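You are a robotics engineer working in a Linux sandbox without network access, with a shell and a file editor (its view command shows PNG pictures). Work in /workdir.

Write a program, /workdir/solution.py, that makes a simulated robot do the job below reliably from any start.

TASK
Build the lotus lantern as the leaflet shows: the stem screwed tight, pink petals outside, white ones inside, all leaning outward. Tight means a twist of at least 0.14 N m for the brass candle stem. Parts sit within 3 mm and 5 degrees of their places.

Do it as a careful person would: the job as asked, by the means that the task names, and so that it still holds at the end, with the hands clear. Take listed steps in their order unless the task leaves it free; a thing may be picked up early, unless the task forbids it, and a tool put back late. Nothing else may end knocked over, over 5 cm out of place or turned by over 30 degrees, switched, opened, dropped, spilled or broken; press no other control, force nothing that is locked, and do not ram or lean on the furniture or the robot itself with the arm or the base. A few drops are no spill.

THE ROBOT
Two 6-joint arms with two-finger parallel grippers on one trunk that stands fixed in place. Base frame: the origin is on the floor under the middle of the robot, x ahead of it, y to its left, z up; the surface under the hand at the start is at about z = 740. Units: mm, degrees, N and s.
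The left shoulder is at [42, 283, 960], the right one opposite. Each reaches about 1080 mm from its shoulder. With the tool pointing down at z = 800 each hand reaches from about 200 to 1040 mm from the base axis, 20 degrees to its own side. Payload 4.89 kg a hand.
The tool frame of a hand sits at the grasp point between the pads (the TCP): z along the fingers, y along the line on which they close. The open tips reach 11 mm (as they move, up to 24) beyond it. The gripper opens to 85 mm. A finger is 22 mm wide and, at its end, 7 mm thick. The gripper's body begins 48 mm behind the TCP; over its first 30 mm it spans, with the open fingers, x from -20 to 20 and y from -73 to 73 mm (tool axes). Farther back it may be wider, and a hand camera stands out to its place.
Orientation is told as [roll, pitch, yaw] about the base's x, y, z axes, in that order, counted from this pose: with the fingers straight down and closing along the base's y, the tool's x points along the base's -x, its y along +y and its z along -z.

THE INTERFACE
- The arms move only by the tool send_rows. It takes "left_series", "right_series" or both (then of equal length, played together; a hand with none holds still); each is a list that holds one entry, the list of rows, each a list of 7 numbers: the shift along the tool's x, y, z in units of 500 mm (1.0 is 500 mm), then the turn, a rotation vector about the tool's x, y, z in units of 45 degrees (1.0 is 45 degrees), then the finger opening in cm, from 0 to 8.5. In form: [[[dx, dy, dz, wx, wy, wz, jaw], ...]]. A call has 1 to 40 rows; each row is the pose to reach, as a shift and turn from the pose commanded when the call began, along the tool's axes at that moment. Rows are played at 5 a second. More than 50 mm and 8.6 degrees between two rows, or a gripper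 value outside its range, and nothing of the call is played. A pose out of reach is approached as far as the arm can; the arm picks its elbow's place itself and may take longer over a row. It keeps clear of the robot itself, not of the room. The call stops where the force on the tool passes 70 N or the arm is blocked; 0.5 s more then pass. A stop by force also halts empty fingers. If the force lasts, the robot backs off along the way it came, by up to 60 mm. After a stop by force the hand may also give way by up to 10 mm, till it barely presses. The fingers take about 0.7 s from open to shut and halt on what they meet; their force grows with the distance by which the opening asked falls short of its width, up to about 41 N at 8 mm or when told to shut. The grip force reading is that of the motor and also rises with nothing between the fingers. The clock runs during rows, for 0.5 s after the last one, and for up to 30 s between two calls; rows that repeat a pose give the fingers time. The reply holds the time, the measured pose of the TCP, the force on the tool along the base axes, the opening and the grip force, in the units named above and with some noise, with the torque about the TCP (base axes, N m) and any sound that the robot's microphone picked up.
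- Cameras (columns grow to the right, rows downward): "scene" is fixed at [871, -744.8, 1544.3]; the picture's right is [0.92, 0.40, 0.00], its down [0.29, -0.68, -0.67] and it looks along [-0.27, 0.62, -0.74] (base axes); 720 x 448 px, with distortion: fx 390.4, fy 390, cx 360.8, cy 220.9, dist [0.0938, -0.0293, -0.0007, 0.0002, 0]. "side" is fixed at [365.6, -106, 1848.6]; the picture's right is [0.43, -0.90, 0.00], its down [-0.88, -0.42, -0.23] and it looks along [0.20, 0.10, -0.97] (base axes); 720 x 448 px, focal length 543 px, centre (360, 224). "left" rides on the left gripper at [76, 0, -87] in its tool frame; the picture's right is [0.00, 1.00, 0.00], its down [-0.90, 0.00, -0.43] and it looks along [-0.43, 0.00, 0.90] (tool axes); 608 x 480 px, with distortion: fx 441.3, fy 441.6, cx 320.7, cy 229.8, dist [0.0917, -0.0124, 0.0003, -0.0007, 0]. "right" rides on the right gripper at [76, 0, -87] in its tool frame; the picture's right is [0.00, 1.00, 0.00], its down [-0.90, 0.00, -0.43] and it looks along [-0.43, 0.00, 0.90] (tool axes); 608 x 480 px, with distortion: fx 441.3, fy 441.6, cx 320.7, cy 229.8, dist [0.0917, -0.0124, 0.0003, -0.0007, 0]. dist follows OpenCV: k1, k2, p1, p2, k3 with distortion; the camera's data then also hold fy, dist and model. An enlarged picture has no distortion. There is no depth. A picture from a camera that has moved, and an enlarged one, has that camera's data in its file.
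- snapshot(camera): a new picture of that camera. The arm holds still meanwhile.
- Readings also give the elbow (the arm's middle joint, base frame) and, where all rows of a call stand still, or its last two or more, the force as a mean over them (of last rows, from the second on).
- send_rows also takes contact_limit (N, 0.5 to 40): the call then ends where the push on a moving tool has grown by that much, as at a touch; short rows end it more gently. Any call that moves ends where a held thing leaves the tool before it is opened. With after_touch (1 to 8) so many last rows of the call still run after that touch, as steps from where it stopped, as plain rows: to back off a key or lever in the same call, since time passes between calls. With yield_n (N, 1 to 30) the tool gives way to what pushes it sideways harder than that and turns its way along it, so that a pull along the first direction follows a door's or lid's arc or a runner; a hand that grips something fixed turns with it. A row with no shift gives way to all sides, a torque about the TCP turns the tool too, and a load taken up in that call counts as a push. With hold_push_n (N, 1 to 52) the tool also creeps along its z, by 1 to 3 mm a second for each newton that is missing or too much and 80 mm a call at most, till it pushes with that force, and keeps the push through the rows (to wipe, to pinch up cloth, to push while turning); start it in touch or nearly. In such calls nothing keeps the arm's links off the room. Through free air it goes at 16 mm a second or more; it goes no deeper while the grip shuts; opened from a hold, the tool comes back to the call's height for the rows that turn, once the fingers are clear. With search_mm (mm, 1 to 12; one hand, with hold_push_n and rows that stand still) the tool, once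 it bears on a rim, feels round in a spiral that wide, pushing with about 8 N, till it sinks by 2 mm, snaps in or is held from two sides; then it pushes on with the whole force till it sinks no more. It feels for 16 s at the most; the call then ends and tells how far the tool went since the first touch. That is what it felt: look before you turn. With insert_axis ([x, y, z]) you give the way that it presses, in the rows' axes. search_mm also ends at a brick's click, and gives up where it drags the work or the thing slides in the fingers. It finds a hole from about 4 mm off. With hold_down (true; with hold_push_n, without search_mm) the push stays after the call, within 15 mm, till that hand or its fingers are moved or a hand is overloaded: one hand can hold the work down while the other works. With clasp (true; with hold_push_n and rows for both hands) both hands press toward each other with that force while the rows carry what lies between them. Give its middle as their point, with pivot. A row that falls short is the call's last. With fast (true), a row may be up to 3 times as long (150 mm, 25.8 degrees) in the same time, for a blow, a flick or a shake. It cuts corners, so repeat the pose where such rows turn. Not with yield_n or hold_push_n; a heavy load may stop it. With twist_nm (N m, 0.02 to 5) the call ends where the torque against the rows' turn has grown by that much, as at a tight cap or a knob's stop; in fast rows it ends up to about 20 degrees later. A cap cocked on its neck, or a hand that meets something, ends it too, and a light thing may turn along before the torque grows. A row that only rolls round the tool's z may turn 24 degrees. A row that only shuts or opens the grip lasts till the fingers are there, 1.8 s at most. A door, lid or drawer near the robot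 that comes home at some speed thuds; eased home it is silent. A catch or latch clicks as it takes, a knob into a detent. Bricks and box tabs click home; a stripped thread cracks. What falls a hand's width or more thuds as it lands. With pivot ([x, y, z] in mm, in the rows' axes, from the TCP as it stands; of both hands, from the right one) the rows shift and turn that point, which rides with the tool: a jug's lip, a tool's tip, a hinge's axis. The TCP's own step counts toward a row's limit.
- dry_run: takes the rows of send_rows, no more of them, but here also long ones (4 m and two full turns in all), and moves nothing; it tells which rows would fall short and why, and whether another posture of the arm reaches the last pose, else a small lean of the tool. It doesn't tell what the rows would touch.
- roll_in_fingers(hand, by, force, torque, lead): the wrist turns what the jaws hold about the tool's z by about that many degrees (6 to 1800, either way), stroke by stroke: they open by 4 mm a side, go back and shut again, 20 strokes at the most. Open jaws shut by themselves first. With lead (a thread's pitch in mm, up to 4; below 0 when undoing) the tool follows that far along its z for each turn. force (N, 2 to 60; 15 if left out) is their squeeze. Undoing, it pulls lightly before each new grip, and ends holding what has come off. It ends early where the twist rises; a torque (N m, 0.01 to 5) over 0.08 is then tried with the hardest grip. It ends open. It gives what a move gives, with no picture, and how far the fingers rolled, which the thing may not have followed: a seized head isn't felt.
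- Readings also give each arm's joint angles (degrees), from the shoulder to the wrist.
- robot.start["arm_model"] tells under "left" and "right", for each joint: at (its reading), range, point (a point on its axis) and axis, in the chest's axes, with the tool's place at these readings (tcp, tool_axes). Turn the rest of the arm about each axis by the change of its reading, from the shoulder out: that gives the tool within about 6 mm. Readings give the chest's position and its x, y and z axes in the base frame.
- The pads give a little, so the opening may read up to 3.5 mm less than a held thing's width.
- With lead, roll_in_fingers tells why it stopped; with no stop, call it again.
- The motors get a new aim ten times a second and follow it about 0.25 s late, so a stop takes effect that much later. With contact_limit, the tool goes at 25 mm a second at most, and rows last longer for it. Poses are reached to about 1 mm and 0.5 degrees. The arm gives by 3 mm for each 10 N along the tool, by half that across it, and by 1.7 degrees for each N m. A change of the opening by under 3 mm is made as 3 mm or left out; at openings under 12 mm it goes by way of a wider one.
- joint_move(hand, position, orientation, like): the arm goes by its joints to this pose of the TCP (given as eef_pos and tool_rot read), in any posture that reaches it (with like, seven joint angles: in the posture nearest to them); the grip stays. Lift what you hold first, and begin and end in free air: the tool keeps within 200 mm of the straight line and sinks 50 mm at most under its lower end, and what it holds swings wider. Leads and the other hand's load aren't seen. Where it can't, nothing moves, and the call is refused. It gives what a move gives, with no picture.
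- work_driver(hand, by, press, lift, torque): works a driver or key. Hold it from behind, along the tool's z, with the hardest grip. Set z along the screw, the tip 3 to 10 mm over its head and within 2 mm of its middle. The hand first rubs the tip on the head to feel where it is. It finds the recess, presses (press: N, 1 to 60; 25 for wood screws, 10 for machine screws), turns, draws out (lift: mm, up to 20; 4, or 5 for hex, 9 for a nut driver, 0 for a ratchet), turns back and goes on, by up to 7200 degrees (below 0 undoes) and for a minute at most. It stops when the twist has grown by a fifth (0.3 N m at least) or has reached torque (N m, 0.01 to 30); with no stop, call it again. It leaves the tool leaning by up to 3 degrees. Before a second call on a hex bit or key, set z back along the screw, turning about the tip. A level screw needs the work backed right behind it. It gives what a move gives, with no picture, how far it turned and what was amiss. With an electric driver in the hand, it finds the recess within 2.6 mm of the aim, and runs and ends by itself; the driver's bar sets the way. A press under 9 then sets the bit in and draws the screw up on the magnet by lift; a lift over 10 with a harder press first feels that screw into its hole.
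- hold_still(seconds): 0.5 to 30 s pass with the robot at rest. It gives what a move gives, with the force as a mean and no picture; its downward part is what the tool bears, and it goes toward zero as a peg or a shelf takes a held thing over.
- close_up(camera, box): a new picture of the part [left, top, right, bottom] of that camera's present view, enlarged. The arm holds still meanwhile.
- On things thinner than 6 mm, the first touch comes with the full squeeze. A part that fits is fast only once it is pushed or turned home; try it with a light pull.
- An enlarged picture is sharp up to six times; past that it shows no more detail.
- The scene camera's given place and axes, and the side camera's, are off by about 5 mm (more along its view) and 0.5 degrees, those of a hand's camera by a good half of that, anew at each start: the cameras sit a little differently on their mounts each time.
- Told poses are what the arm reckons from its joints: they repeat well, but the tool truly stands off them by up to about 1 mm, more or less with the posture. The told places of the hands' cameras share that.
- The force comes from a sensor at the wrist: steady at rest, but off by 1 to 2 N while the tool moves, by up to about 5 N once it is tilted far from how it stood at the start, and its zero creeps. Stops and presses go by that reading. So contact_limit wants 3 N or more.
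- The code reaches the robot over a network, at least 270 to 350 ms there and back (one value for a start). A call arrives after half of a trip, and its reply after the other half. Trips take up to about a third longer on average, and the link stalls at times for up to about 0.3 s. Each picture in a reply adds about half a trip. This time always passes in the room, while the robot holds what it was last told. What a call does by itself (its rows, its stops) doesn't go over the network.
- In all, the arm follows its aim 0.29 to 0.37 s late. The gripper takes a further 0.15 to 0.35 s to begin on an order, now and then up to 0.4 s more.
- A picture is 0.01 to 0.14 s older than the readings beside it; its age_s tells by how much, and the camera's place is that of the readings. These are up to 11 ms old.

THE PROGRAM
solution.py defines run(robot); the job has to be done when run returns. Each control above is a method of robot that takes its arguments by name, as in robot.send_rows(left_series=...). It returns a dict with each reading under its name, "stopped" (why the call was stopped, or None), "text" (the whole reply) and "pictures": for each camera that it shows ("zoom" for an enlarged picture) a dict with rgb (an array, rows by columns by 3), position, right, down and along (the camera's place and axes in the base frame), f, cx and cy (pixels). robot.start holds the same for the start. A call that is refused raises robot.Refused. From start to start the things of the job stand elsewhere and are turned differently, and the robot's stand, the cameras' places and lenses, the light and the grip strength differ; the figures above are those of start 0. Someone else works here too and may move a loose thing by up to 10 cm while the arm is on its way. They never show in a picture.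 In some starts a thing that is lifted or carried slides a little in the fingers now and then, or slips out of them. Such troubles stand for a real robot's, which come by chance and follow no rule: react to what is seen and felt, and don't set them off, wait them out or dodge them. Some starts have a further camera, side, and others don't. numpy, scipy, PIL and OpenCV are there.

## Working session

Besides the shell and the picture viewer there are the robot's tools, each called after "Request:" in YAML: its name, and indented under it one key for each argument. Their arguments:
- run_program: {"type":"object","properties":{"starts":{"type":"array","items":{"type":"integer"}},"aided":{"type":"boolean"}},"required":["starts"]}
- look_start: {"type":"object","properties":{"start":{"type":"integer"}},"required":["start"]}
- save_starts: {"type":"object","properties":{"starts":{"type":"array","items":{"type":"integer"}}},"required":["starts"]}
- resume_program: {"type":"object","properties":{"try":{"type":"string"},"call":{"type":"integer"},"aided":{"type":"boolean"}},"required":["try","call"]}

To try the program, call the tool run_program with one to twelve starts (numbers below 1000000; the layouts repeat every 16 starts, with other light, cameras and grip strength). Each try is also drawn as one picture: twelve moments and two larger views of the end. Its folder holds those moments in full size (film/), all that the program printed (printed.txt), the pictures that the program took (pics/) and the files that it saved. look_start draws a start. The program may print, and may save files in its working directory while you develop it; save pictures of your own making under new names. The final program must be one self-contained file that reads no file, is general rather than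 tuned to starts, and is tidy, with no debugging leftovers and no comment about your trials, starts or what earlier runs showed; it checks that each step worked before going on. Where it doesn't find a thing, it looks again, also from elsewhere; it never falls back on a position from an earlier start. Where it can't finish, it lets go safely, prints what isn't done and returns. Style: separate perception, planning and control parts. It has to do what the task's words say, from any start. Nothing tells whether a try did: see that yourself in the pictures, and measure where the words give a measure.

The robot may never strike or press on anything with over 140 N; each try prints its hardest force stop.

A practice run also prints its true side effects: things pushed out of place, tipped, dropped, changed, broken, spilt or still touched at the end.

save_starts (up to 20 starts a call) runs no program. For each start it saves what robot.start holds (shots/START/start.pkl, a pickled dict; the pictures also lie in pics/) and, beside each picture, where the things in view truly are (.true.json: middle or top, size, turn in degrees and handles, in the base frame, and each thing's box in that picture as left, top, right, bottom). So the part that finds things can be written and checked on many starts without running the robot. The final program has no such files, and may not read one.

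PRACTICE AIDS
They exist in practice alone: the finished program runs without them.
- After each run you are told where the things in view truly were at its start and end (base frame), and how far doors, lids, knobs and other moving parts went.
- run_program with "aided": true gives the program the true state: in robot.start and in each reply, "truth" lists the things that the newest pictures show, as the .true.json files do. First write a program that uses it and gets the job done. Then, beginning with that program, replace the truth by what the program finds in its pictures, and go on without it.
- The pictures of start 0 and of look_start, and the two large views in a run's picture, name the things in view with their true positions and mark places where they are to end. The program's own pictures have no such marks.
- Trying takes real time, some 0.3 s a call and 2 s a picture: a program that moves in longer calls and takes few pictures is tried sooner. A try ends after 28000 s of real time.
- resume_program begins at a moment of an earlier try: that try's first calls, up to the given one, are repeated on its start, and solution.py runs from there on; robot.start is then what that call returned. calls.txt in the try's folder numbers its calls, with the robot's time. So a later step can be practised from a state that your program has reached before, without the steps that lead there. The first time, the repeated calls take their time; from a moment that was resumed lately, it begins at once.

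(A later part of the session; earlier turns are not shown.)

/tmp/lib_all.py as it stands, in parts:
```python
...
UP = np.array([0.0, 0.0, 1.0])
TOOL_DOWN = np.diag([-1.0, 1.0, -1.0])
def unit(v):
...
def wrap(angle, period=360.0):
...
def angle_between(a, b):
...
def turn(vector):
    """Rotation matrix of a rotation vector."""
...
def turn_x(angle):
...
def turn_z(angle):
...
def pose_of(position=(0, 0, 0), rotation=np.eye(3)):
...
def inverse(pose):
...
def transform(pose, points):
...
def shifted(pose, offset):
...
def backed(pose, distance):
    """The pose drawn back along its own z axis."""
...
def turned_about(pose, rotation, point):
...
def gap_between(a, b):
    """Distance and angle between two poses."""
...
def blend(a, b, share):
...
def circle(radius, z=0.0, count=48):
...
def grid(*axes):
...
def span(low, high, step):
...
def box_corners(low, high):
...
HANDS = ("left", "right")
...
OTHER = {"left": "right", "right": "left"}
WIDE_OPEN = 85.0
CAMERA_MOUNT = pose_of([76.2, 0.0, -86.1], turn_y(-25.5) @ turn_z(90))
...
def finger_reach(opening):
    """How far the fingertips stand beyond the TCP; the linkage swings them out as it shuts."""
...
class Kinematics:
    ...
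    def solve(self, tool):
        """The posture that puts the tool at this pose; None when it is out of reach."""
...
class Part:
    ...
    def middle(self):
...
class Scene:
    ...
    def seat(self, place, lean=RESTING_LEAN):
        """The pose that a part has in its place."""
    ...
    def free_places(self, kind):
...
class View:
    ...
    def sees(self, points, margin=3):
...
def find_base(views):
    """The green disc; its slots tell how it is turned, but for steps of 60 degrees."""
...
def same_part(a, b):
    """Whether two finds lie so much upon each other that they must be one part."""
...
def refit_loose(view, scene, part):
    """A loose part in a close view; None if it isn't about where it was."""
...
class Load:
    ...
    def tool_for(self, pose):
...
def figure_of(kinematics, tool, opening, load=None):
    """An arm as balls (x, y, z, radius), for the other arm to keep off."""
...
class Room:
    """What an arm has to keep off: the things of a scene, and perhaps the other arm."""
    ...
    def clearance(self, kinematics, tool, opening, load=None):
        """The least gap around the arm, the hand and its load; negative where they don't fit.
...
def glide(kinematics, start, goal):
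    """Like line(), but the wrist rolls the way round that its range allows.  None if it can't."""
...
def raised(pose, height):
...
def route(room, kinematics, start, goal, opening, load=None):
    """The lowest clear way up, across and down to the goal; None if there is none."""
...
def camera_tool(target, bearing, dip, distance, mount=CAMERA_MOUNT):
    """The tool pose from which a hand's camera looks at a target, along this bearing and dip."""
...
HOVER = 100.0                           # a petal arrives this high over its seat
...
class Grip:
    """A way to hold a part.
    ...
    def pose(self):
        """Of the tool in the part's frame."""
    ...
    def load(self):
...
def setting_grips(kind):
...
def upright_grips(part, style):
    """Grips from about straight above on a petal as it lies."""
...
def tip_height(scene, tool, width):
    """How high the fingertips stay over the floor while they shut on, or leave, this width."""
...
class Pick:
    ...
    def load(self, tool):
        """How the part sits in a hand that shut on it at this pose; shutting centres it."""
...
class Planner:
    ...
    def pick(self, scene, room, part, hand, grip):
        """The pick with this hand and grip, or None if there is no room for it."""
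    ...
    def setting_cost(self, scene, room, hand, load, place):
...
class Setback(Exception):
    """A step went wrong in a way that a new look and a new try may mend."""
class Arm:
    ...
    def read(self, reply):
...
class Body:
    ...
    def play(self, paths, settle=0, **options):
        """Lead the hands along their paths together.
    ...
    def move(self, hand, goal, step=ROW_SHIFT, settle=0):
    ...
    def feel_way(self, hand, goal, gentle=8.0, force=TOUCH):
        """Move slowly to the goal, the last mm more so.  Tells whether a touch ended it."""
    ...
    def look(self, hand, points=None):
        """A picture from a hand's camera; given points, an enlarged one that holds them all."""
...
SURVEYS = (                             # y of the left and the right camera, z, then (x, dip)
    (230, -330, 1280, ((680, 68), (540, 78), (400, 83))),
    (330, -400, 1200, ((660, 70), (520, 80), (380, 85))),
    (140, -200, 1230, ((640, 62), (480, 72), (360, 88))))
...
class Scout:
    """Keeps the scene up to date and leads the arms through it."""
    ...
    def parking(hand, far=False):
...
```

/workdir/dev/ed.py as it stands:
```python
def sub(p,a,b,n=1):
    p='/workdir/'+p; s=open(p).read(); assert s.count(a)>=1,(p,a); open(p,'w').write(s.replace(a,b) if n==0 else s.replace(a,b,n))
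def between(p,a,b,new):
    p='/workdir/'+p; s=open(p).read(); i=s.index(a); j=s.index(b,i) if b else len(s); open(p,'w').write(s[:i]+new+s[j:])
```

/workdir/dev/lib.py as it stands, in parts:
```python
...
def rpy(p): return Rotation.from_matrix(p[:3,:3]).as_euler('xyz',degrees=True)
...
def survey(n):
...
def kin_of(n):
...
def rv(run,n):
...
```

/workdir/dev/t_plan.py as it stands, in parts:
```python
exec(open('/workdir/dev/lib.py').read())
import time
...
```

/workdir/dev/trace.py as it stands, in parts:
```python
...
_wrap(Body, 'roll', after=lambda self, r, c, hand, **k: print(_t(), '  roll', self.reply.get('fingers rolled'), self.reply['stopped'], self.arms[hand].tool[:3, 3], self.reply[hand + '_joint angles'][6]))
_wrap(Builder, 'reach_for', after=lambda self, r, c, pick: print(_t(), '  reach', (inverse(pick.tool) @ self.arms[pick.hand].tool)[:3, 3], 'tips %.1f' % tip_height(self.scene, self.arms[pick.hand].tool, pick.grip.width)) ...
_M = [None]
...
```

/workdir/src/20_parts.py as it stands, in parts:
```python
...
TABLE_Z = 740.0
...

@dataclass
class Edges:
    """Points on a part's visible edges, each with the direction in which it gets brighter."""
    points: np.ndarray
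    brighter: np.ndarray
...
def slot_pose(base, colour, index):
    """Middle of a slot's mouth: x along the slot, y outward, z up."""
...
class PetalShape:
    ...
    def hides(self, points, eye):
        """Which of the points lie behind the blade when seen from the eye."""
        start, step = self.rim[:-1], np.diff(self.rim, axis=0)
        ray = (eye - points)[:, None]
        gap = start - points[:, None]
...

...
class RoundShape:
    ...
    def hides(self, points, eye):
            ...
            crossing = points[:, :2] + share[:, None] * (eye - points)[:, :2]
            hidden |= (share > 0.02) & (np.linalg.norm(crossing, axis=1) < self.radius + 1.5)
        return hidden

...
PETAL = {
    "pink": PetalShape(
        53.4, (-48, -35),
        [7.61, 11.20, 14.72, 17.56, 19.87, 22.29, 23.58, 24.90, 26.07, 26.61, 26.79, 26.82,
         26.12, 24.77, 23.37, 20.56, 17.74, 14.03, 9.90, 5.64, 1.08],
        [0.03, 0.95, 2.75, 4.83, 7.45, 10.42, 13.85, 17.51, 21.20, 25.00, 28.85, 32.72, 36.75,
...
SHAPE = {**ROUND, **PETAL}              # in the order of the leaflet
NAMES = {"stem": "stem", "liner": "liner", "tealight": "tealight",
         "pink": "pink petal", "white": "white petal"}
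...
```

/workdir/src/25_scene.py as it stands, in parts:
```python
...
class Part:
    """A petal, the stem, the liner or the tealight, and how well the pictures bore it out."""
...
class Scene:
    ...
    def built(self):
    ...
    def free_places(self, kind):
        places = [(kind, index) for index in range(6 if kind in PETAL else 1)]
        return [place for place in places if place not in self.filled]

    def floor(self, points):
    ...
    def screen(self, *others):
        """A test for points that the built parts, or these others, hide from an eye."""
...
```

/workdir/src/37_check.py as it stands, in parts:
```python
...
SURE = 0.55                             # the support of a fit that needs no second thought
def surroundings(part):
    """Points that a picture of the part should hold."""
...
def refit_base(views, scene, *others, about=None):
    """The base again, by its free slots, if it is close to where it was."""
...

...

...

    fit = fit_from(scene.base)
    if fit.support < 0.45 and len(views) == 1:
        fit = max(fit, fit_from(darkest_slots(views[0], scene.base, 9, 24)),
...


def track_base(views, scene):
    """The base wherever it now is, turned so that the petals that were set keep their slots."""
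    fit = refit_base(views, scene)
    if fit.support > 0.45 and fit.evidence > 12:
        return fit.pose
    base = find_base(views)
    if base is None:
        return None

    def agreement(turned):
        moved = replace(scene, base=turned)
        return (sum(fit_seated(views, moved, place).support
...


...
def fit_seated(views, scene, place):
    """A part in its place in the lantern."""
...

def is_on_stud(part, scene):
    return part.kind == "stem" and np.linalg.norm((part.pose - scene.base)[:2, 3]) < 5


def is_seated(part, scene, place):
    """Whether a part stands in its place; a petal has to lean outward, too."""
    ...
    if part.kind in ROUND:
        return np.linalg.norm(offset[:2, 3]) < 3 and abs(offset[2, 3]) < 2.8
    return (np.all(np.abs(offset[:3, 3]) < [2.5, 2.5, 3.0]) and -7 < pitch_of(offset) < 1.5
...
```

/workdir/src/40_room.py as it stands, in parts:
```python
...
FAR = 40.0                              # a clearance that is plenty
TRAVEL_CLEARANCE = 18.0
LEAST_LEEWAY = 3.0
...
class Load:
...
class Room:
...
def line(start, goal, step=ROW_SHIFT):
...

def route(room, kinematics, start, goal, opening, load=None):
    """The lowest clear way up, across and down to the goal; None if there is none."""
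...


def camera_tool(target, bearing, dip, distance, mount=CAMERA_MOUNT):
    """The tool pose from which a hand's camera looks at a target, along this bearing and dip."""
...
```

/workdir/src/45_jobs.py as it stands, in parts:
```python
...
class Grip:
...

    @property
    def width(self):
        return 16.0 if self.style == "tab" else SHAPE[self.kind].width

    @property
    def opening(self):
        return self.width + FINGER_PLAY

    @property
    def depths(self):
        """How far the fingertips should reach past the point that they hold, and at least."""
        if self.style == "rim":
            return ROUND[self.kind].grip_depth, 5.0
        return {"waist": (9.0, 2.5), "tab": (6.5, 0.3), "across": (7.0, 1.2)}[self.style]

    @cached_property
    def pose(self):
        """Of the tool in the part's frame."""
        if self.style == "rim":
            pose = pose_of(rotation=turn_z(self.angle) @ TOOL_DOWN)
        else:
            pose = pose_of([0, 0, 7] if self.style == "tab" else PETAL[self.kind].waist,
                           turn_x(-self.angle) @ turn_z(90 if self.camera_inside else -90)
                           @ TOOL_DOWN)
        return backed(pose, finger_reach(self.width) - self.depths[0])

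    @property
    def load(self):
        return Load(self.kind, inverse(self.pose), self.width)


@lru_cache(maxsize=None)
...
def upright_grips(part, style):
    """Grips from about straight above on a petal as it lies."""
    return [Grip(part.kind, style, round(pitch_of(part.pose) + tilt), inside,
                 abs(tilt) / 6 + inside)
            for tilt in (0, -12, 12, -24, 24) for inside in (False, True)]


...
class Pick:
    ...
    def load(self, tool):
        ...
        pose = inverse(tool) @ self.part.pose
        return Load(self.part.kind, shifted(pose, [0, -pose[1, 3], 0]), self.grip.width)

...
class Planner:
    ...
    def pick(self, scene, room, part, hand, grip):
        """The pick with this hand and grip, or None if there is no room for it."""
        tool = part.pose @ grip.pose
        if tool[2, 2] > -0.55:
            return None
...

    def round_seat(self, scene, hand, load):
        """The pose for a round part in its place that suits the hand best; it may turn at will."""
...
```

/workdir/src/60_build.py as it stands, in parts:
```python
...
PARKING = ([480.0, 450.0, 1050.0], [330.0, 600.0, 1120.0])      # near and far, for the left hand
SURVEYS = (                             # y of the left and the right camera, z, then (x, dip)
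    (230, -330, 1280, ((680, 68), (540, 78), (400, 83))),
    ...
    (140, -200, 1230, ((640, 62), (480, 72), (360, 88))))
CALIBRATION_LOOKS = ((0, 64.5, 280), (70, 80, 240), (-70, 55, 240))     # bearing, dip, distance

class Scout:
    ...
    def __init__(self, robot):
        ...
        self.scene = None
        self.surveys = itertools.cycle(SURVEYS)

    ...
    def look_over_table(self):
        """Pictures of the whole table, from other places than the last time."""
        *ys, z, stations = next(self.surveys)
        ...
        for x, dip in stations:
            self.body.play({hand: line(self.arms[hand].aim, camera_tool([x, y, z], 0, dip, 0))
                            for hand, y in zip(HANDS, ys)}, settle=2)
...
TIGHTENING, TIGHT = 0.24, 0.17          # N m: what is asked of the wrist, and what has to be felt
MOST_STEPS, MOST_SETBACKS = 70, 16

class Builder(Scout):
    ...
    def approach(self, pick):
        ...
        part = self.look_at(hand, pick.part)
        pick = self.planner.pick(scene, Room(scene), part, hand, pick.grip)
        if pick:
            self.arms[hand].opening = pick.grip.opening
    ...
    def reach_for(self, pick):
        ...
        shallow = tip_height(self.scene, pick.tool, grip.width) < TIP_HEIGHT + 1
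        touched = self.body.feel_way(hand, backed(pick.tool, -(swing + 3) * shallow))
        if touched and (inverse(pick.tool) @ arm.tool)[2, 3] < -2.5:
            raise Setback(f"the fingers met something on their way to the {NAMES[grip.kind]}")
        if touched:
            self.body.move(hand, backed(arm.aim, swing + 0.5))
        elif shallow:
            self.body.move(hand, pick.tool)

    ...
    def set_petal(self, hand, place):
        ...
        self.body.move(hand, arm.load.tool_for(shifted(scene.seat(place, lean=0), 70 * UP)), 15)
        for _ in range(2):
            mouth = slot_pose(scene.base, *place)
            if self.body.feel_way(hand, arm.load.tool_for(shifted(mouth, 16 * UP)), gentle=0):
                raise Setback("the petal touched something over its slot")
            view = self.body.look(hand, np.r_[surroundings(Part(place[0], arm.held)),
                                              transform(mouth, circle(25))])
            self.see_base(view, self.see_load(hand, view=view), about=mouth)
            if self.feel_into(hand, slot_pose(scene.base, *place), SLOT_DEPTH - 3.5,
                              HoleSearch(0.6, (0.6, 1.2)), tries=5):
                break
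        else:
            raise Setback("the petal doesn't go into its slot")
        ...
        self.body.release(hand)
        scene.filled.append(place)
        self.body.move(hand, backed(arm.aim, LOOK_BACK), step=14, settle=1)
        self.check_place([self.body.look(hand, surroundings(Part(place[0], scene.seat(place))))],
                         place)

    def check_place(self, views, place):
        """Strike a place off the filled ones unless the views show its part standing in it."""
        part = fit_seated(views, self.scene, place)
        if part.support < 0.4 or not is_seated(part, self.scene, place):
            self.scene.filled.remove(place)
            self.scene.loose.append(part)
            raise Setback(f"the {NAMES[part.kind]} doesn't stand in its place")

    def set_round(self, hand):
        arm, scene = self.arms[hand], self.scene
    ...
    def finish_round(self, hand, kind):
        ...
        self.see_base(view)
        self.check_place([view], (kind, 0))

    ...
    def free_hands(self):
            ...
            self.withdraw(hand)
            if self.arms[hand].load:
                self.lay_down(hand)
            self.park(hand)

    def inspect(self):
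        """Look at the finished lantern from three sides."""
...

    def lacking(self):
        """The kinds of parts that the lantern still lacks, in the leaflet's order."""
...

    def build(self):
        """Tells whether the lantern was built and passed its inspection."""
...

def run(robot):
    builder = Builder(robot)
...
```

View /tmp/m.png

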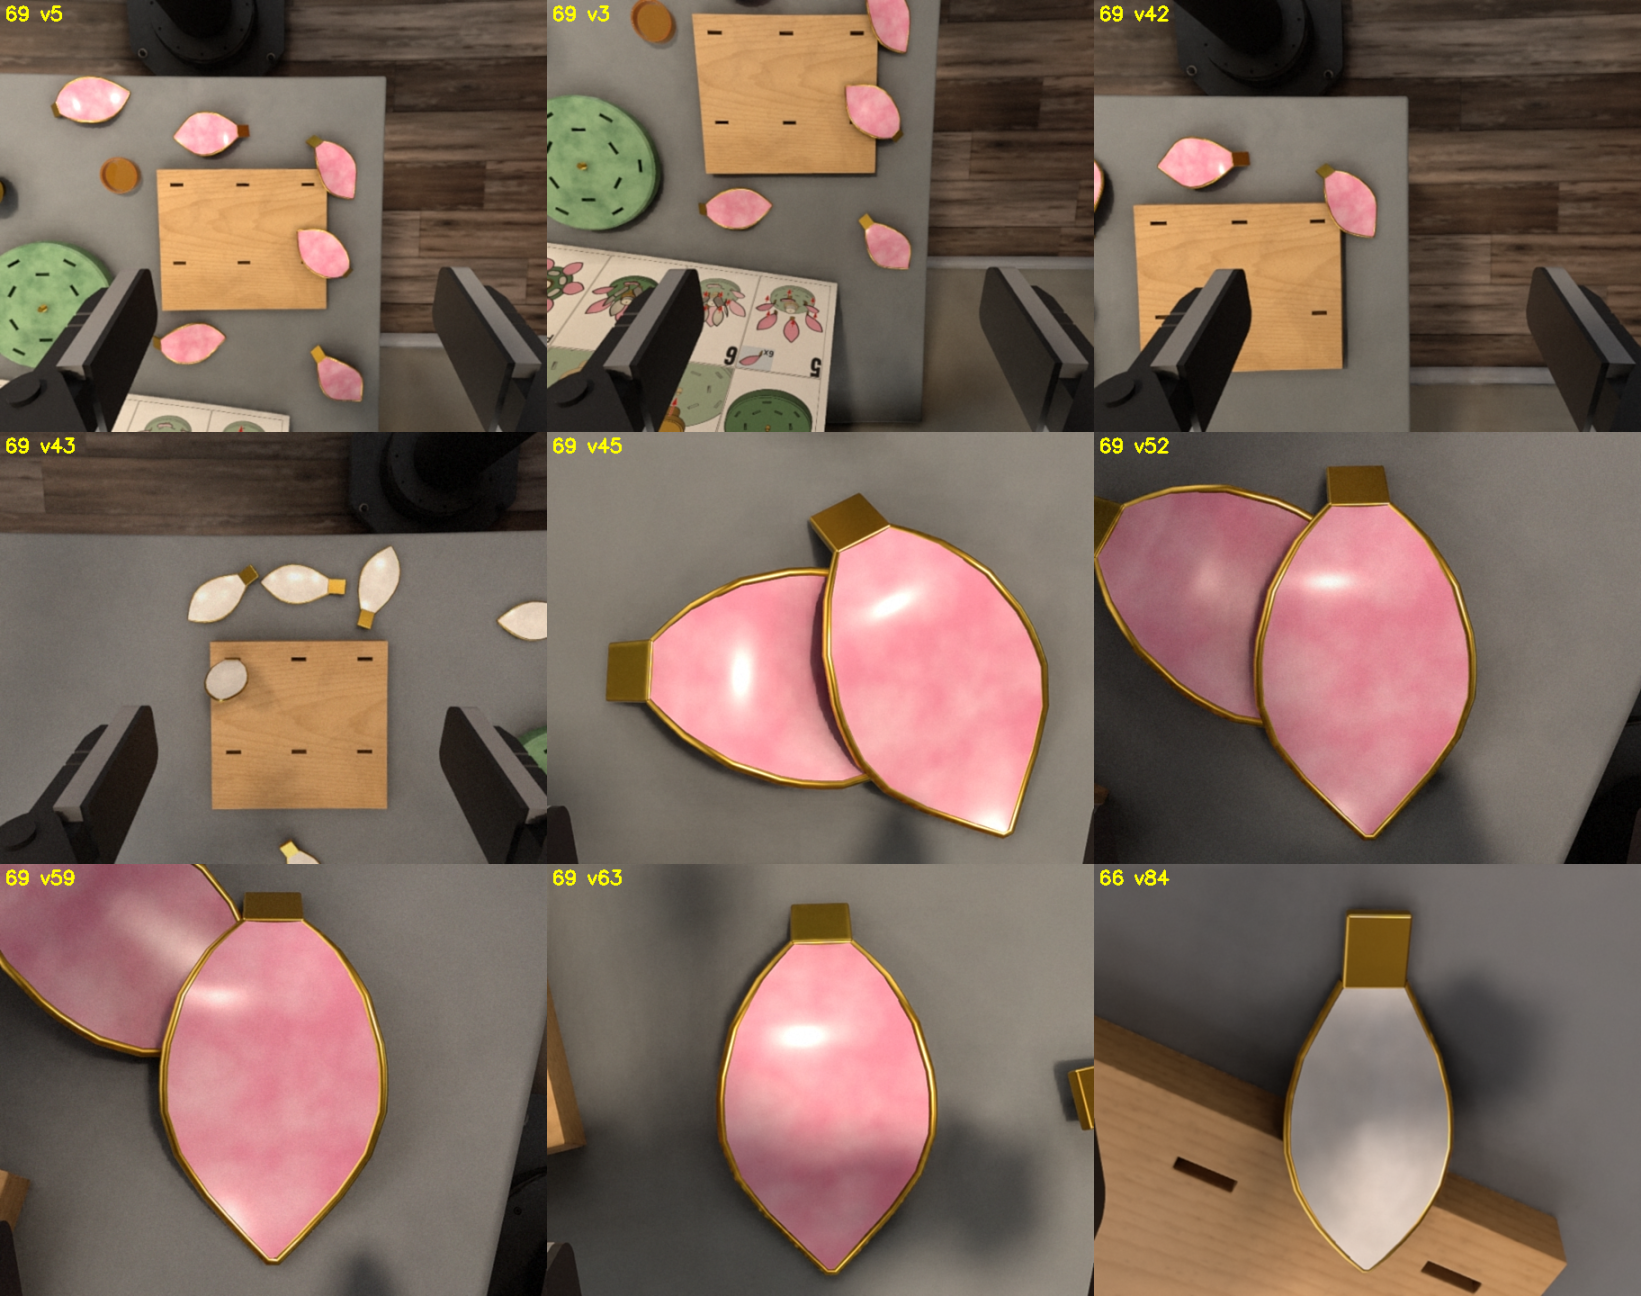

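```bash
cd /workdir && cat > /tmp/a.py <<'E'
import sys; sys.path.insert(0,'/workdir/dev')
from lib import *
v,e,sc=rv(66,111); pl=Planner(kin_of(2))
print(sc.free_places('white'),[(p.kind,p.middle,rpy(p.pose),p.support) for p in sc.loose])
p=sc.loose[0]; room=Room(sc)
for g in upright_grips(p,'tab')+upright_grips(p,'across'):
    t=p.pose@g.pose
    print(g.style,g.angle,g.camera_inside,'tips %.1f'%tip_height(sc,t,g.width),[(lambda k:k and round(k.cost))(pl.pick(sc,room,p,h,g)) for h in HANDS])
for h in HANDS:
    print(h,[(g.angle,g.camera_inside,round(pl.setting_cost(sc,room,h,g.load,sc.free_places('white')[0]))) for g in setting_grips('white')])
v,e,sc=rv(69,63); print([(p.kind,p.middle.round()) for p in sc.loose], sc.filled)
# coverage
v,_,_=rv(69,5)
P=grid(span(290,930,20),span(-640,520,20),[750])
for ys1,ys2,z,st in SURVEYS:
    n=np.zeros(len(P))
    for x,dip in st:
        for y in (ys1,ys2):
            v.tool=camera_tool([x,y,z],0,dip,0); v.pose=v.tool@CAMERA_MOUNT
            n+=np.all([v.sees(P+d) for d in circle(40,count=6)],axis=0)
    print((n==0).mean(),(n==1).mean())
    if 1:
        print('\n'.join(''.join('%d'%c for c in r[::-1]) for r in n.reshape(33,-1)[::-3]))
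E
OMP_NUM_THREADS=1 python3 /tmp/a.py
```

```text
[('white', 0)] [('white', array([ 552.42, -251.89,  751.85]), array([ 91.17,   3.35, 116.57]), 0.6090309848496794)]
tab 91 False tips -5.8 [None, None]
tab 91 True tips -5.8 [None, None]
tab 79 False tips -8.0 [None, None]
tab 79 True tips -8.0 [None, None]
tab 103 False tips -7.9 [None, None]
tab 103 True tips -7.9 [None, None]
tab 67 False tips -9.7 [None, None]
tab 67 True tips -9.7 [None, None]
tab 115 False tips -9.7 [None, None]
tab 115 True tips -9.7 [None, None]
across 91 False tips -14.0 [None, None]
across 91 True tips -14.0 [None, None]
across 79 False tips -16.1 [None, None]
across 79 True tips -16.1 [None, None]
across 103 False tips -13.1 [None, None]
across 103 True tips -13.1 [None, None]
across 67 False tips -17.8 [None, None]
across 67 True tips -17.8 [None, None]
across 115 False tips -12.7 [None, None]
across 115 True tips -12.7 [None, None]
left [(15, True, 10000), (15, False, 10000), (25, True, 10000), (25, False, 10000), (5, True, 10000), (5, False, 10000), (-5, True, 10000), (-5, False, 10000), (35, True, 10000), (35, False, 10000), (-12, True, 10000), (-12, False, 10000)]
right [(15, True, 10000), (15, False, 10000), (25, True, 10000), (25, False, 10000), (5, True, 10), (5, False, 10), (-5, True, 10000), (-5, False, 10000), (35, True, 10000), (35, False, 10000), (-12, True, 10000), (-12, False, 10000)]
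[('pink', array([420., 294., 765.])), ('pink', array([410.,  -5., 754.])), ('white', array([ 452., -466.,  800.])), ('white', array([ 370., -486.,  743.])), ('white', array([ 349., -300.,  743.])), ('white', array([ 699., -379.,  743.])), ('white', array([ 353., -395.,  743.])), ('white', array([ 396., -127.,  743.]))] [('stem', 0), ('liner', 0), ('tealight', 0), ('pink', 2), ('pink', 5), ('pink', 0), ('pink', 1)]
0.005649717514124294 0.4694401643554186
11111222222222222222222221122222222222222222222222222111111
11111112222222222222222111122222111222222222222222211111111
11111112222222222222222111112222111222222222222222211111111
01111112222222222222222111111222211222222222222222211111111
11211223333333333333333221123332122333333333333333322112221
11111111222222222222221111112222111122222222222222111111111
01111112222222222222222111111222111222222222222222211111111
12211222222222222222222221123442122222222222222222222112222
11222222222222222222222222223333222222222222222222222222221
01111111111111111111111111111221111111111111111111111111111
01111111111111111111111111111221111111111111111111111111111
0.21931176168464303 0.4843348741653826
00011111111111111000000000000000000000011111111111111100000
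01111111111111111110011110000000011000111111111111111110001
11122222222222222111111100000000001111122222222222222211111
11112222222222221111111100000000001111112222222222222111111
11112222222222221111111000000000000111112222222222222111111
00122222222222222100111100000000001100122222222222222210011
11112222222222221111111100000000001111111222222222221111111
11112222222222221111111000000000000111112222222222222111111
11222222222222222211222100000000001211222222222222222221122
11111111111111111111111100000000001111111111111111111111111
11111111111111111111111000000000000111111111111111111111111
0.24396507447354904 0.3600410888546482
00001111112222222222233333344333333332222222221111111100000
00000111111222222222223333333333333322222222211111111000000
00000011111122222222222333322333333222222222111111110000000
00000001111122222222222233322333332222222222111111100000000
00000110001111111111112211122111222211111111110001111000000
00000011111111111111111222222222222111111111111111110000000
00000011111112222222222333222233332222222221111111100000000
00000001111112222222222233222233332222222221111111100000000
00000000011112222222222222222222232222222221111000100000000
00000011111111111111111222222222221111111111111111100000000
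00000011111111111111111222222222221111111111111111100000000
```

```bash
cd /workdir && cat > /tmp/a.py <<'E'
import sys; sys.path.insert(0,'/workdir/dev')
from lib import *
v,e,sc=rv(69,63); K=kin_of(5); pl=Planner(K)
p=sc.loose[1]; p2=refit_loose(v,sc,p); sc.loose[1]=p2
g=Grip('pink','waist',-20); pk=pl.pick(sc,Room(sc),p2,'left',g); print(pk.cost)
sc.loose.remove(p2); load=pk.load(pk.tool); start=shifted(pk.tool,55*UP)
fig=figure_of(K['right'],Scout.parking('right',True),85)
room=Room(sc,figure=fig)
goal=load.tool_for(shifted(sc.seat(('pink',3),0),HOVER*UP))
for t in (pk.tool,start,raised(start,900),raised(start,960),raised(start,1030),goal):
    po=K['left'].solve(t); print(t[:3,3],t[:3,2],po and (po.joints,po.leeway),room.clearance(K['left'],t,53.4,load))
print(route(room,K['left'],start,goal,53.4,load) is not None)
for h in (0,870,910,960,1030,1140):
    a,b=raised(start,h),raised(goal,h); leg=glide(K['left'],a,b)
    print(h,leg and [round(room.clearance(K['left'],t,53.4,load)) for t in leg])
E
OMP_NUM_THREADS=1 python3 /tmp/a.py; tail -5 runs/018_start69/calls.txt
```

```text
0.03789765099552095
[403.51  -4.94 763.94] [ 0.46 -0.1  -0.88] (array([  43.07,   34.18,  128.91,  187.5 ,  103.9 , -152.04]), 22.963244555081644) 0.65277908688347
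[403.51  -4.94 818.94] [ 0.46 -0.1  -0.88] (array([  43.07,   25.31,  128.81,  178.52,  103.9 , -152.04]), 22.963244555081644) 23.20779113274097
[403.51  -4.94 900.  ] [ 0.46 -0.1  -0.88] (array([  43.07,   13.72,  126.28,  164.41,  103.9 , -152.04]), 22.963244555081644) 40.0
[403.51  -4.94 960.  ] [ 0.46 -0.1  -0.88] (array([  43.07,    6.81,  122.71,  153.92,  103.9 , -152.04]), 22.963244555081644) 40.0
[ 403.51   -4.94 1030.  ] [ 0.46 -0.1  -0.88] (array([  43.07,    0.78,  116.95,  142.14,  103.9 , -152.04]), 22.963244555081644) 40.0
[ 512.73 -127.56  912.75] [-0.31 -0.14 -0.94] (array([  33.68,   37.46,   73.25,   99.95,   73.04, -123.09]), 51.91389515093667) 40.0
False
0 [9, 0, 8, 20, 33, 40, 40, 40]
870 [28, 34, 39, 40, 40, 40, 40, 40]
910 [40, 40, 40, 40, 40, 40, 40, 40]
960 [40, 40, 40, 40, 40, 40, 40, 40]
1030 [40, 40, 40, 40, 40, 40, 40, 40]
1140 [40, 40, 40, 40, 40, 40, 40, 40]
271 675.2 s send_rows
272 676.3 s send_rows
273 678.5 s send_rows
274 680.5 s send_rows
275 682.8 s send_rows
```

```bash
cd /workdir && python3 - <<'E'
exec(open('/workdir/dev/ed.py').read())
# route
between('src/40_room.py','def route(','def camera_tool(','''def ways_between(kinematics, start, goal):
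    """Paths that go up, across and down to the goal, the lowest first."""
    ends = [[raised(start, height), raised(goal, height)]
            for height in (0, *(TABLE_Z + np.array([130, 170, 220, 290, 400])))]
    bent = [[a, pose_of([520, (a + b)[1, 3] / 2, max(a[2, 3], b[2, 3])], blend(a, b, 0.5)[:3, :3]), b]
            for a, b in ends[3:]]
    for corners in ends + bent:
        path = []
        for a, b in zip([start] + corners, corners + [goal]):
            leg = [] if max(gap_between(a, b)) < 0.1 else glide(kinematics, a, b)
            if leg is None:
                break
            path += path[-1:] * bool(leg) + leg
        else:
            yield path or [goal]


def route(room, kinematics, start, goal, opening, load=None):
    """The lowest way to the goal that is well clear, else the widest one; None if there is none."""
    at_start, at_goal = (room.clearance(kinematics, pose, opening, load) for pose in (start, goal))
    if at_goal < 0:
        return None
    plenty = min(TRAVEL_CLEARANCE, at_start - 2, at_goal - 2)
    widest, best = min(NARROW_PASSAGE, plenty), None
    for path in ways_between(kinematics, start, goal):
        between = [blend(a, b, 0.5) for a, b in zip([start] + path, path)]
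        clearance = room.clearance_along(kinematics, path + between, opening, load, widest)
        if clearance >= plenty:
            return path
        if clearance > widest + (best is not None):
            widest, best = clearance, path
    return best


''')
sub('src/40_room.py','TRAVEL_CLEARANCE = 18.0','TRAVEL_CLEARANCE, NARROW_PASSAGE = 18.0, 4.0')
# tab hides too
sub('src/20_parts.py','''        """Which of the points lie behind the blade when seen from the eye."""
        start, step = self.rim[:-1], np.diff(self.rim, axis=0)
''','''        """Which of the points lie behind the blade or the tab when seen from the eye."""
        profile = np.r_[[self.TAB * [0.5, 0, 0]], self.rim]
        start, step = profile[:-1], np.diff(profile, axis=0)
''')
sub('src/20_parts.py','self.radius + 1.5)','self.radius + 1.0)')
# grips
p='src/45_jobs.py'
sub(p,'''    @cached_property
    def pose(self):
        """Of the tool in the part's frame."""
        if self.style == "rim":
            pose = pose_of(rotation=turn_z(self.angle) @ TOOL_DOWN)
        else:
            pose = pose_of([0, 0, 7] if self.style == "tab" else PETAL[self.kind].waist,
                           turn_x(-self.angle) @ turn_z(90 if self.camera_inside else -90)
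                           @ TOOL_DOWN)
        return backed(pose, finger_reach(self.width) - self.depths[0])
''','''    @property
    def point(self):
        """The point of the part that comes between the fingers."""
        if self.style == "rim":
            return np.zeros(3)
        return np.array([0.0, 0.0, 6.5]) if self.style == "tab" else PETAL[self.kind].waist

    @cached_property
    def pose(self):
        """Of the tool in the part's frame."""
        if self.style == "rim":
            rotation = turn_z(self.angle)
        else:
            rotation = turn_x(-self.angle) @ turn_z(90 if self.camera_inside else -90)
        return backed(pose_of(self.point, rotation @ TOOL_DOWN),
                      finger_reach(self.width) - self.depths[0])

    def tool_on(self, part):
        """The tool's pose for this grip; the fingers stay level if the part is nearly so."""
        tool = part.pose @ self.pose
        level = tool[:3, 1] * [1, 1, 0]
        roll = min(angle_between(tool[:3, 1], level), 8.0)
        return turned_about(tool, turn(roll * unit(np.cross(tool[:3, 1], level))),
                            transform(part.pose, self.point))

    def following(self, before, after):
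        """This grip once a part was seen better; one from above keeps its way through the room."""
        if self.style in ("rim", "waist"):
            return self
        return replace(self, angle=self.angle + wrap(pitch_of(after.pose) - pitch_of(before.pose)))
''')
sub(p,"Grip(part.kind, style, round(pitch_of(part.pose) + tilt), inside,\n                 abs(tilt) / 6 + inside)","Grip(part.kind, style, pitch_of(part.pose) + tilt, inside, abs(tilt) / 4 + inside)")
sub(p,"        tool = part.pose @ grip.pose\n        if tool[2, 2]","        tool = grip.tool_on(part)\n        if tool[2, 2]")
sub(p,'''        return Load(self.part.kind, shifted(pose, [0, -pose[1, 3], 0]), self.grip.width)''','''        off_centre = transform(pose, self.grip.point)[1]
        return Load(self.part.kind, shifted(pose, [0, -off_centre, 0]), self.grip.width)''')
sub(p,'''    def round_seat(''','''    def lookout(self, scene, hand, load, place):
        """Where to hold a petal over its slot so that the hand's camera sees both, and if it does."""
        mouth, room = slot_pose(scene.base, *place), Room(scene)
        slot = transform(mouth, grid([-8, 0, 8], [-2.5, 0, 2.5, 4.5], [0]))

        def hidden(tool):
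            eye = (tool @ CAMERA_MOUNT)[:3, 3]
            return scene.screen(Part(load.kind, tool @ load.pose))(slot, eye).mean()

        tools = [load.tool_for(mouth @ pose_of([0, outward, 16])) for outward in (0, 5, 10, 16)]
        tool = min(tools[:1] + [tool for tool in tools[1:] if room.clearance(
            self.kinematics[hand], tool, load.width, load) > 4], key=hidden)
        return tool, hidden(tool) < 0.3

    def round_seat(''')
# checks
p='src/37_check.py'
sub(p,'if fit.support < 0.45 and len(views) == 1:','if fit.support < 0.8 and len(views) == 1 and about is None:')
between(p,'def track_base(','    base = find_base(views)','''def track_base(views, scene):
    """The base wherever it now is, turned so that the petals that were set keep their slots."""
    petals = [(fit_seated(views, scene, place), place)
              for place in scene.filled if place[0] in PETAL]
    fit = refit_base(views, scene)
    by_slots = fit.support > 0.45 and fit.evidence > 12
    by_petals = sum(part.support > 0.35 and gap_between(part.pose, scene.seat(place))[0] < 4
                    for part, place in petals) > max(1, len(petals) / 2)
    if by_petals or by_slots:
        return scene.base if by_petals or gap_between(fit.pose, scene.base)[0] < 3 else fit.pose
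''')
sub(p,"and abs(offset[2, 3]) < 2.8","and -6 < offset[2, 3] < 2.8")
sub(p,'''def is_on_stud(''','''def review_places(views, scene):
    """Update which places are filled.  A petal that stands askew counts as loose again."""
    for kind in SHAPE:
        covered = kind == "stem" or (kind == "liner" and not scene.free_places("tealight"))
        for place in [] if covered else places_of(kind):
            part, filled = fit_seated(views, scene, place), place in scene.filled
            seated = part.support > (0.4 if filled else SURE) and is_seated(part, scene, place)
            if seated and not filled:
                scene.filled.append(place)
                scene.loose = [other for other in scene.loose if not same_part(other, part)]
            elif filled and not seated:
                scene.filled.remove(place)
                scene.loose.append(part)


def is_on_stud(''')
sub('src/25_scene.py','''        places = [(kind, index) for index in range(6 if kind in PETAL else 1)]
        return [place for place in places if place not in self.filled]
''','''        return [place for place in places_of(kind) if place not in self.filled]
''')
sub('src/25_scene.py','''@dataclass
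class Scene:
    """What stands on the table.  A place in the lantern is (kind, number of the slot or 0)."""
''','''def places_of(kind):
    """A place in the lantern is (kind, number of the slot or 0)."""
    return [(kind, index) for index in range(6 if kind in PETAL else 1)]


@dataclass
class Scene:
    """What stands on the table, and which places in the lantern are filled."""
''')
p='src/60_build.py'
between(p,'SURVEYS = (','CALIBRATION_LOOKS','''STATIONS = (                            # the cameras' x, left y, right y, z and dip
    (680, 230, -330, 1280, 68), (540, 230, -330, 1280, 78), (400, 230, -330, 1280, 83))
FURTHER_STATIONS = (
    ((440, 140, -200, 1210, 76), (620, 140, -200, 1210, 66)),
    ((420, 320, -420, 1200, 84), (640, 320, -420, 1200, 72)))
''')
sub(p,"self.surveys = itertools.cycle(SURVEYS)","self.further_stations = itertools.chain([()], itertools.cycle(FURTHER_STATIONS))")
between(p,'        """Pictures of the whole table','            self.body.play({hand: line(self.arms[hand].aim, camera_tool','''        """Pictures of the whole table; after the first time, from further places as well."""
        views = []
        for arm in self.arms.values():
            arm.opening = WIDE_OPEN
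        for x, *ys, z, dip in STATIONS + next(self.further_stations):
''')
sub(p,"part, hand, pick.grip)","part, hand,\n                                 pick.grip.following(pick.part, part))")
sub(p,"-(swing + 3) * shallow))","-(swing + 4.5) * shallow))")
sub(p,'''        if touched:
            self.body.move(hand, backed(arm.aim, swing + 0.5))
        elif shallow:
''','''        if touched and swing > 0.6:
            self.body.move(hand, backed(arm.aim, swing))
        elif shallow and not touched:
''')
between(p,'''        for _ in range(2):
            mouth = slot_pose''','''            if self.feel_into(hand, slot_pose''','''        for _ in range(2):
            mouth = slot_pose(scene.base, *place)
            lookout, shows_slot = self.planner.lookout(scene, hand, arm.load, place)
            if self.body.feel_way(hand, lookout, gentle=0):
                raise Setback("the petal touched something over its slot")
            view = self.body.look(hand, np.r_[surroundings(Part(place[0], arm.held)),
                                              transform(mouth, circle(25))])
            petal = self.see_load(hand, view=view)
            if shows_slot:
                self.see_base(view, petal, about=mouth)
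''')
between(p,'''        scene.filled.append(place)
        self.body.move(hand, backed(arm.aim, LOOK_BACK), step=14''','    def set_round(','''        scene.filled.append(place)
        self.body.move(hand, backed(arm.aim, LOOK_BACK), step=14, settle=1)
        self.check_place(self.body.look(hand, surroundings(Part(place[0], scene.seat(place)))), place)

    def check_place(self, view, place):
        """See that a part stands in its place; if it doesn't seem to, look from other sides."""
        part = fit_seated([view], self.scene, place)
        if part.support < 0.4 or not is_seated(part, self.scene, place):
            self.review()
            if place not in self.scene.filled:
                raise Setback(f"the {NAMES[part.kind]} doesn't stand in its place")

''')
sub(p,"self.check_place([view], (kind, 0))","self.check_place(view, (kind, 0))")
sub('src/37_check.py','''        covered = kind == "stem" or (kind == "liner" and not scene.free_places("tealight"))
        for place in [] if covered else places_of(kind):
            part, filled = fit_seated(views, scene, place), place in scene.filled
''','''        for place in places_of(kind):
            filled = place in scene.filled
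            if (ON_TOP.get(kind), 0) in scene.filled or (kind == "stem" and not filled):
                continue                # it is covered, or has yet to be tightened
            part = fit_seated(views, scene, place)
''')
sub('src/20_parts.py','''NAMES = {''','''ON_TOP = {"stem": "liner", "liner": "tealight"}
NAMES = {''')
between(p,'    def inspect(self):','    def lacking(','''    def review(self):
        """Look at the lantern from three sides to see which places are filled."""
        hand = min(HANDS, key=lambda hand: gap_between(self.arms[hand].aim, self.scene.base)[0])
        self.park(OTHER[hand])
        middle, views = self.scene.base[:3, 3] + 35 * UP, []
        for bearing in (0, 65, -65):
            self.travel(hand, camera_tool(middle, bearing, 52, 340), WIDE_OPEN)
            views.append(self.body.look(hand, middle + box_corners([-115, -115, -35],
                                                                   [115, 115, 45])))
        self.park(hand)
        review_places(views, self.scene)

''')
between(p,'    def build(self):','def run(robot)','''    def step(self):
        """Do the next job.  Tells whether there is none left and the lantern looks right."""
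        if not self.lacking():
            self.review()
            if self.lacking():
                raise Setback("the lantern doesn't look complete")
            return True
        kind = self.lacking()[0]
        job = self.planner.next_job(self.scene, kind)
        if job:
            self.do(job)
            return False
        if kind != "stem" and not any(part.kind == kind for part in self.scene.loose):
            self.review()
        raise Setback(f"no {NAMES[kind]} is to be had")

    def build(self):
        """Tells whether the lantern was built.  After a setback it looks at everything anew."""
        setbacks, most_filled, outdated = 0, 0, True
        for _ in range(MOST_STEPS):
            try:
                if outdated:
                    self.free_hands()
                    self.survey()
                    outdated = False
                if self.step():
                    return True
                if len(self.scene.filled) > most_filled:
                    setbacks, most_filled = 0, len(self.scene.filled)
            except (Setback, self.refused) as trouble:
                print(f"Setback: {trouble}.")
                setbacks, outdated = setbacks + 1, True
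                if setbacks > MOST_SETBACKS:
                    break
        return False


''')
sub(p,'MOST_STEPS, MOST_SETBACKS = 70, 16','MOST_STEPS, MOST_SETBACKS = 90, 10      # the setbacks count anew after each part that is set')
sub(p,'''            if self.arms[hand].load:
                self.lay_down(hand)
            self.park(hand)
''','''            if self.arms[hand].load:
                self.lay_down(hand)
            if self.scene:
                self.park(hand)
''')
E
cat > /tmp/a.py <<'E'
import sys; sys.path.insert(0,'/workdir/dev')
from lib import *
import time
# false supports on empty places / track_base
for s,ns in ((66,range(85,91)),(66,range(101,107)),(68,range(110,116)),(69,range(53,59)),(68,range(44,50))):
    vs=[rv(s,n)[0] for n in ns]; sc=rv(s,ns[0])[2]; t=time.time()
    print(s,ns[0],len(sc.filled),' '.join('%s%s%.2f/%.0f'%('*' if pl in sc.filled else '',k[0],f.support,gap_between(f.pose,sc.seat(pl))[0]) for k in PETAL for pl in places_of(k) for f in [fit_seated(vs,sc,pl)]), track_base(vs,sc) is sc.base,'%.1f'%(time.time()-t))
K=kin_of(2); pl=Planner(K)
for s,n,place in ((66,44,('pink',2)),(66,82,('white',4)),(66,94,('white',2)),(66,32,('pink',0)),(66,67,('white',3))):
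    v,e,sc=rv(s,n); a=e['arms'][v.hand]; load=Load(*a[3]); t,ok=pl.lookout(sc,v.hand,load,place); print((inverse(slot_pose(sc.base,*place))@t@load.pose)[:3,3],ok)
v,e,sc=rv(66,111); j=pl.next_job(sc,'white'); print(j.pick.hand,j.pick.grip,j.place,j.second_grip)
E
OMP_NUM_THREADS=1 python3 /tmp/a.py; cat dev/t_plan.py
```

```text
66 85 13 *p0.53/1 *p0.54/4 *p0.55/5 *p0.63/3 *p0.59/4 *p0.55/2 w0.11/1 *w0.21/3 w0.23/3 *w0.60/2 *w0.59/2 *w0.71/2 True 2.9
66 101 13 *p0.53/3 *p0.54/2 *p0.59/2 *p0.54/3 *p0.55/1 *p0.56/2 w0.08/1 *w0.64/1 w0.11/2 *w0.55/3 *w0.67/1 *w0.65/1 True 2.7
68 110 14 *p0.57/3 *p0.66/1 *p0.72/2 *p0.71/1 *p0.73/2 *p0.59/1 *w0.73/2 w0.16/1 *w0.67/2 *w0.72/1 *w0.75/1 *w0.72/1 True 2.9
69 53 6 *p0.50/2 p0.13/4 *p0.57/2 p0.08/3 p0.07/1 *p0.61/1 w0.25/4 w0.21/2 w0.14/2 w0.17/3 w0.24/3 w0.10/1 True 1.4
68 44 7 p0.00/0 *p0.00/0 *p0.00/0 *p0.74/2 *p0.81/1 p0.05/1 w0.00/0 w0.00/0 w0.00/0 w0.16/1 w0.15/0 w0.00/0 True 0.7
[ 0.  5. 16.] True
[-0.  5. 16.] True
[ 0.  5. 16.] True
[ 0.  0. 16.] True
[-0.  5. 16.] True
left Grip(kind='white', style='tab', angle=91.17120546263561, camera_inside=False, cost=0.0) ('white', 0) Grip(kind='white', style='waist', angle=5, camera_inside=True, cost=3.0)
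exec(open('/workdir/dev/lib.py').read())
import time
for n in map(int,sys.argv[1:]):
    sc=scene_of(n); P=Planner(kin_of(n)); out=[]; t0=time.process_time()
    for kind in SHAPE:
        while sc.free_places(kind) and len(out)<25:
            job=P.next_job(sc,kind)
            if job is None: out.append('STUCK '+kind+str([p.middle.round() for p in sc.loose if p.kind==kind])); break
            p=job.pick; sc.loose.remove(p.part)
            s='%s:%s%s%d%s(%.0f)'%(p.part.kind[0],p.hand[0].upper(),p.grip.style[0],p.grip.angle,'' if p.grip.camera_inside else 'o',p.cost)
            if job.place is None:
                pose=P.resting_place(sc,p.hand,p.load(p.tool),p.part.middle)
                s+='ASIDE%s'%(None if pose is None else (p.part.middle[:2].round(),pose[:3,3].round(),round(pitch_of(pose))),)
                if pose is not None: sc.loose.append(Part(p.part.kind,pose))
            else:
                if job.second_grip: s+='>%d%s'%(job.second_grip.angle,'' if job.second_grip.camera_inside else 'o')
                if kind in PETAL:
                    h=OTHER[p.hand] if job.second_grip else p.hand
                    c=P.setting_cost(sc,Room(sc),h,(job.second_grip or p.grip).load,job.place)
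                    if c>1: s+='[%.0f]'%c
                sc.filled.append(job.place)
            out.append(s)
    print(n,'%.0fs'%(time.process_time()-t0),' '.join(out),flush=True)
```

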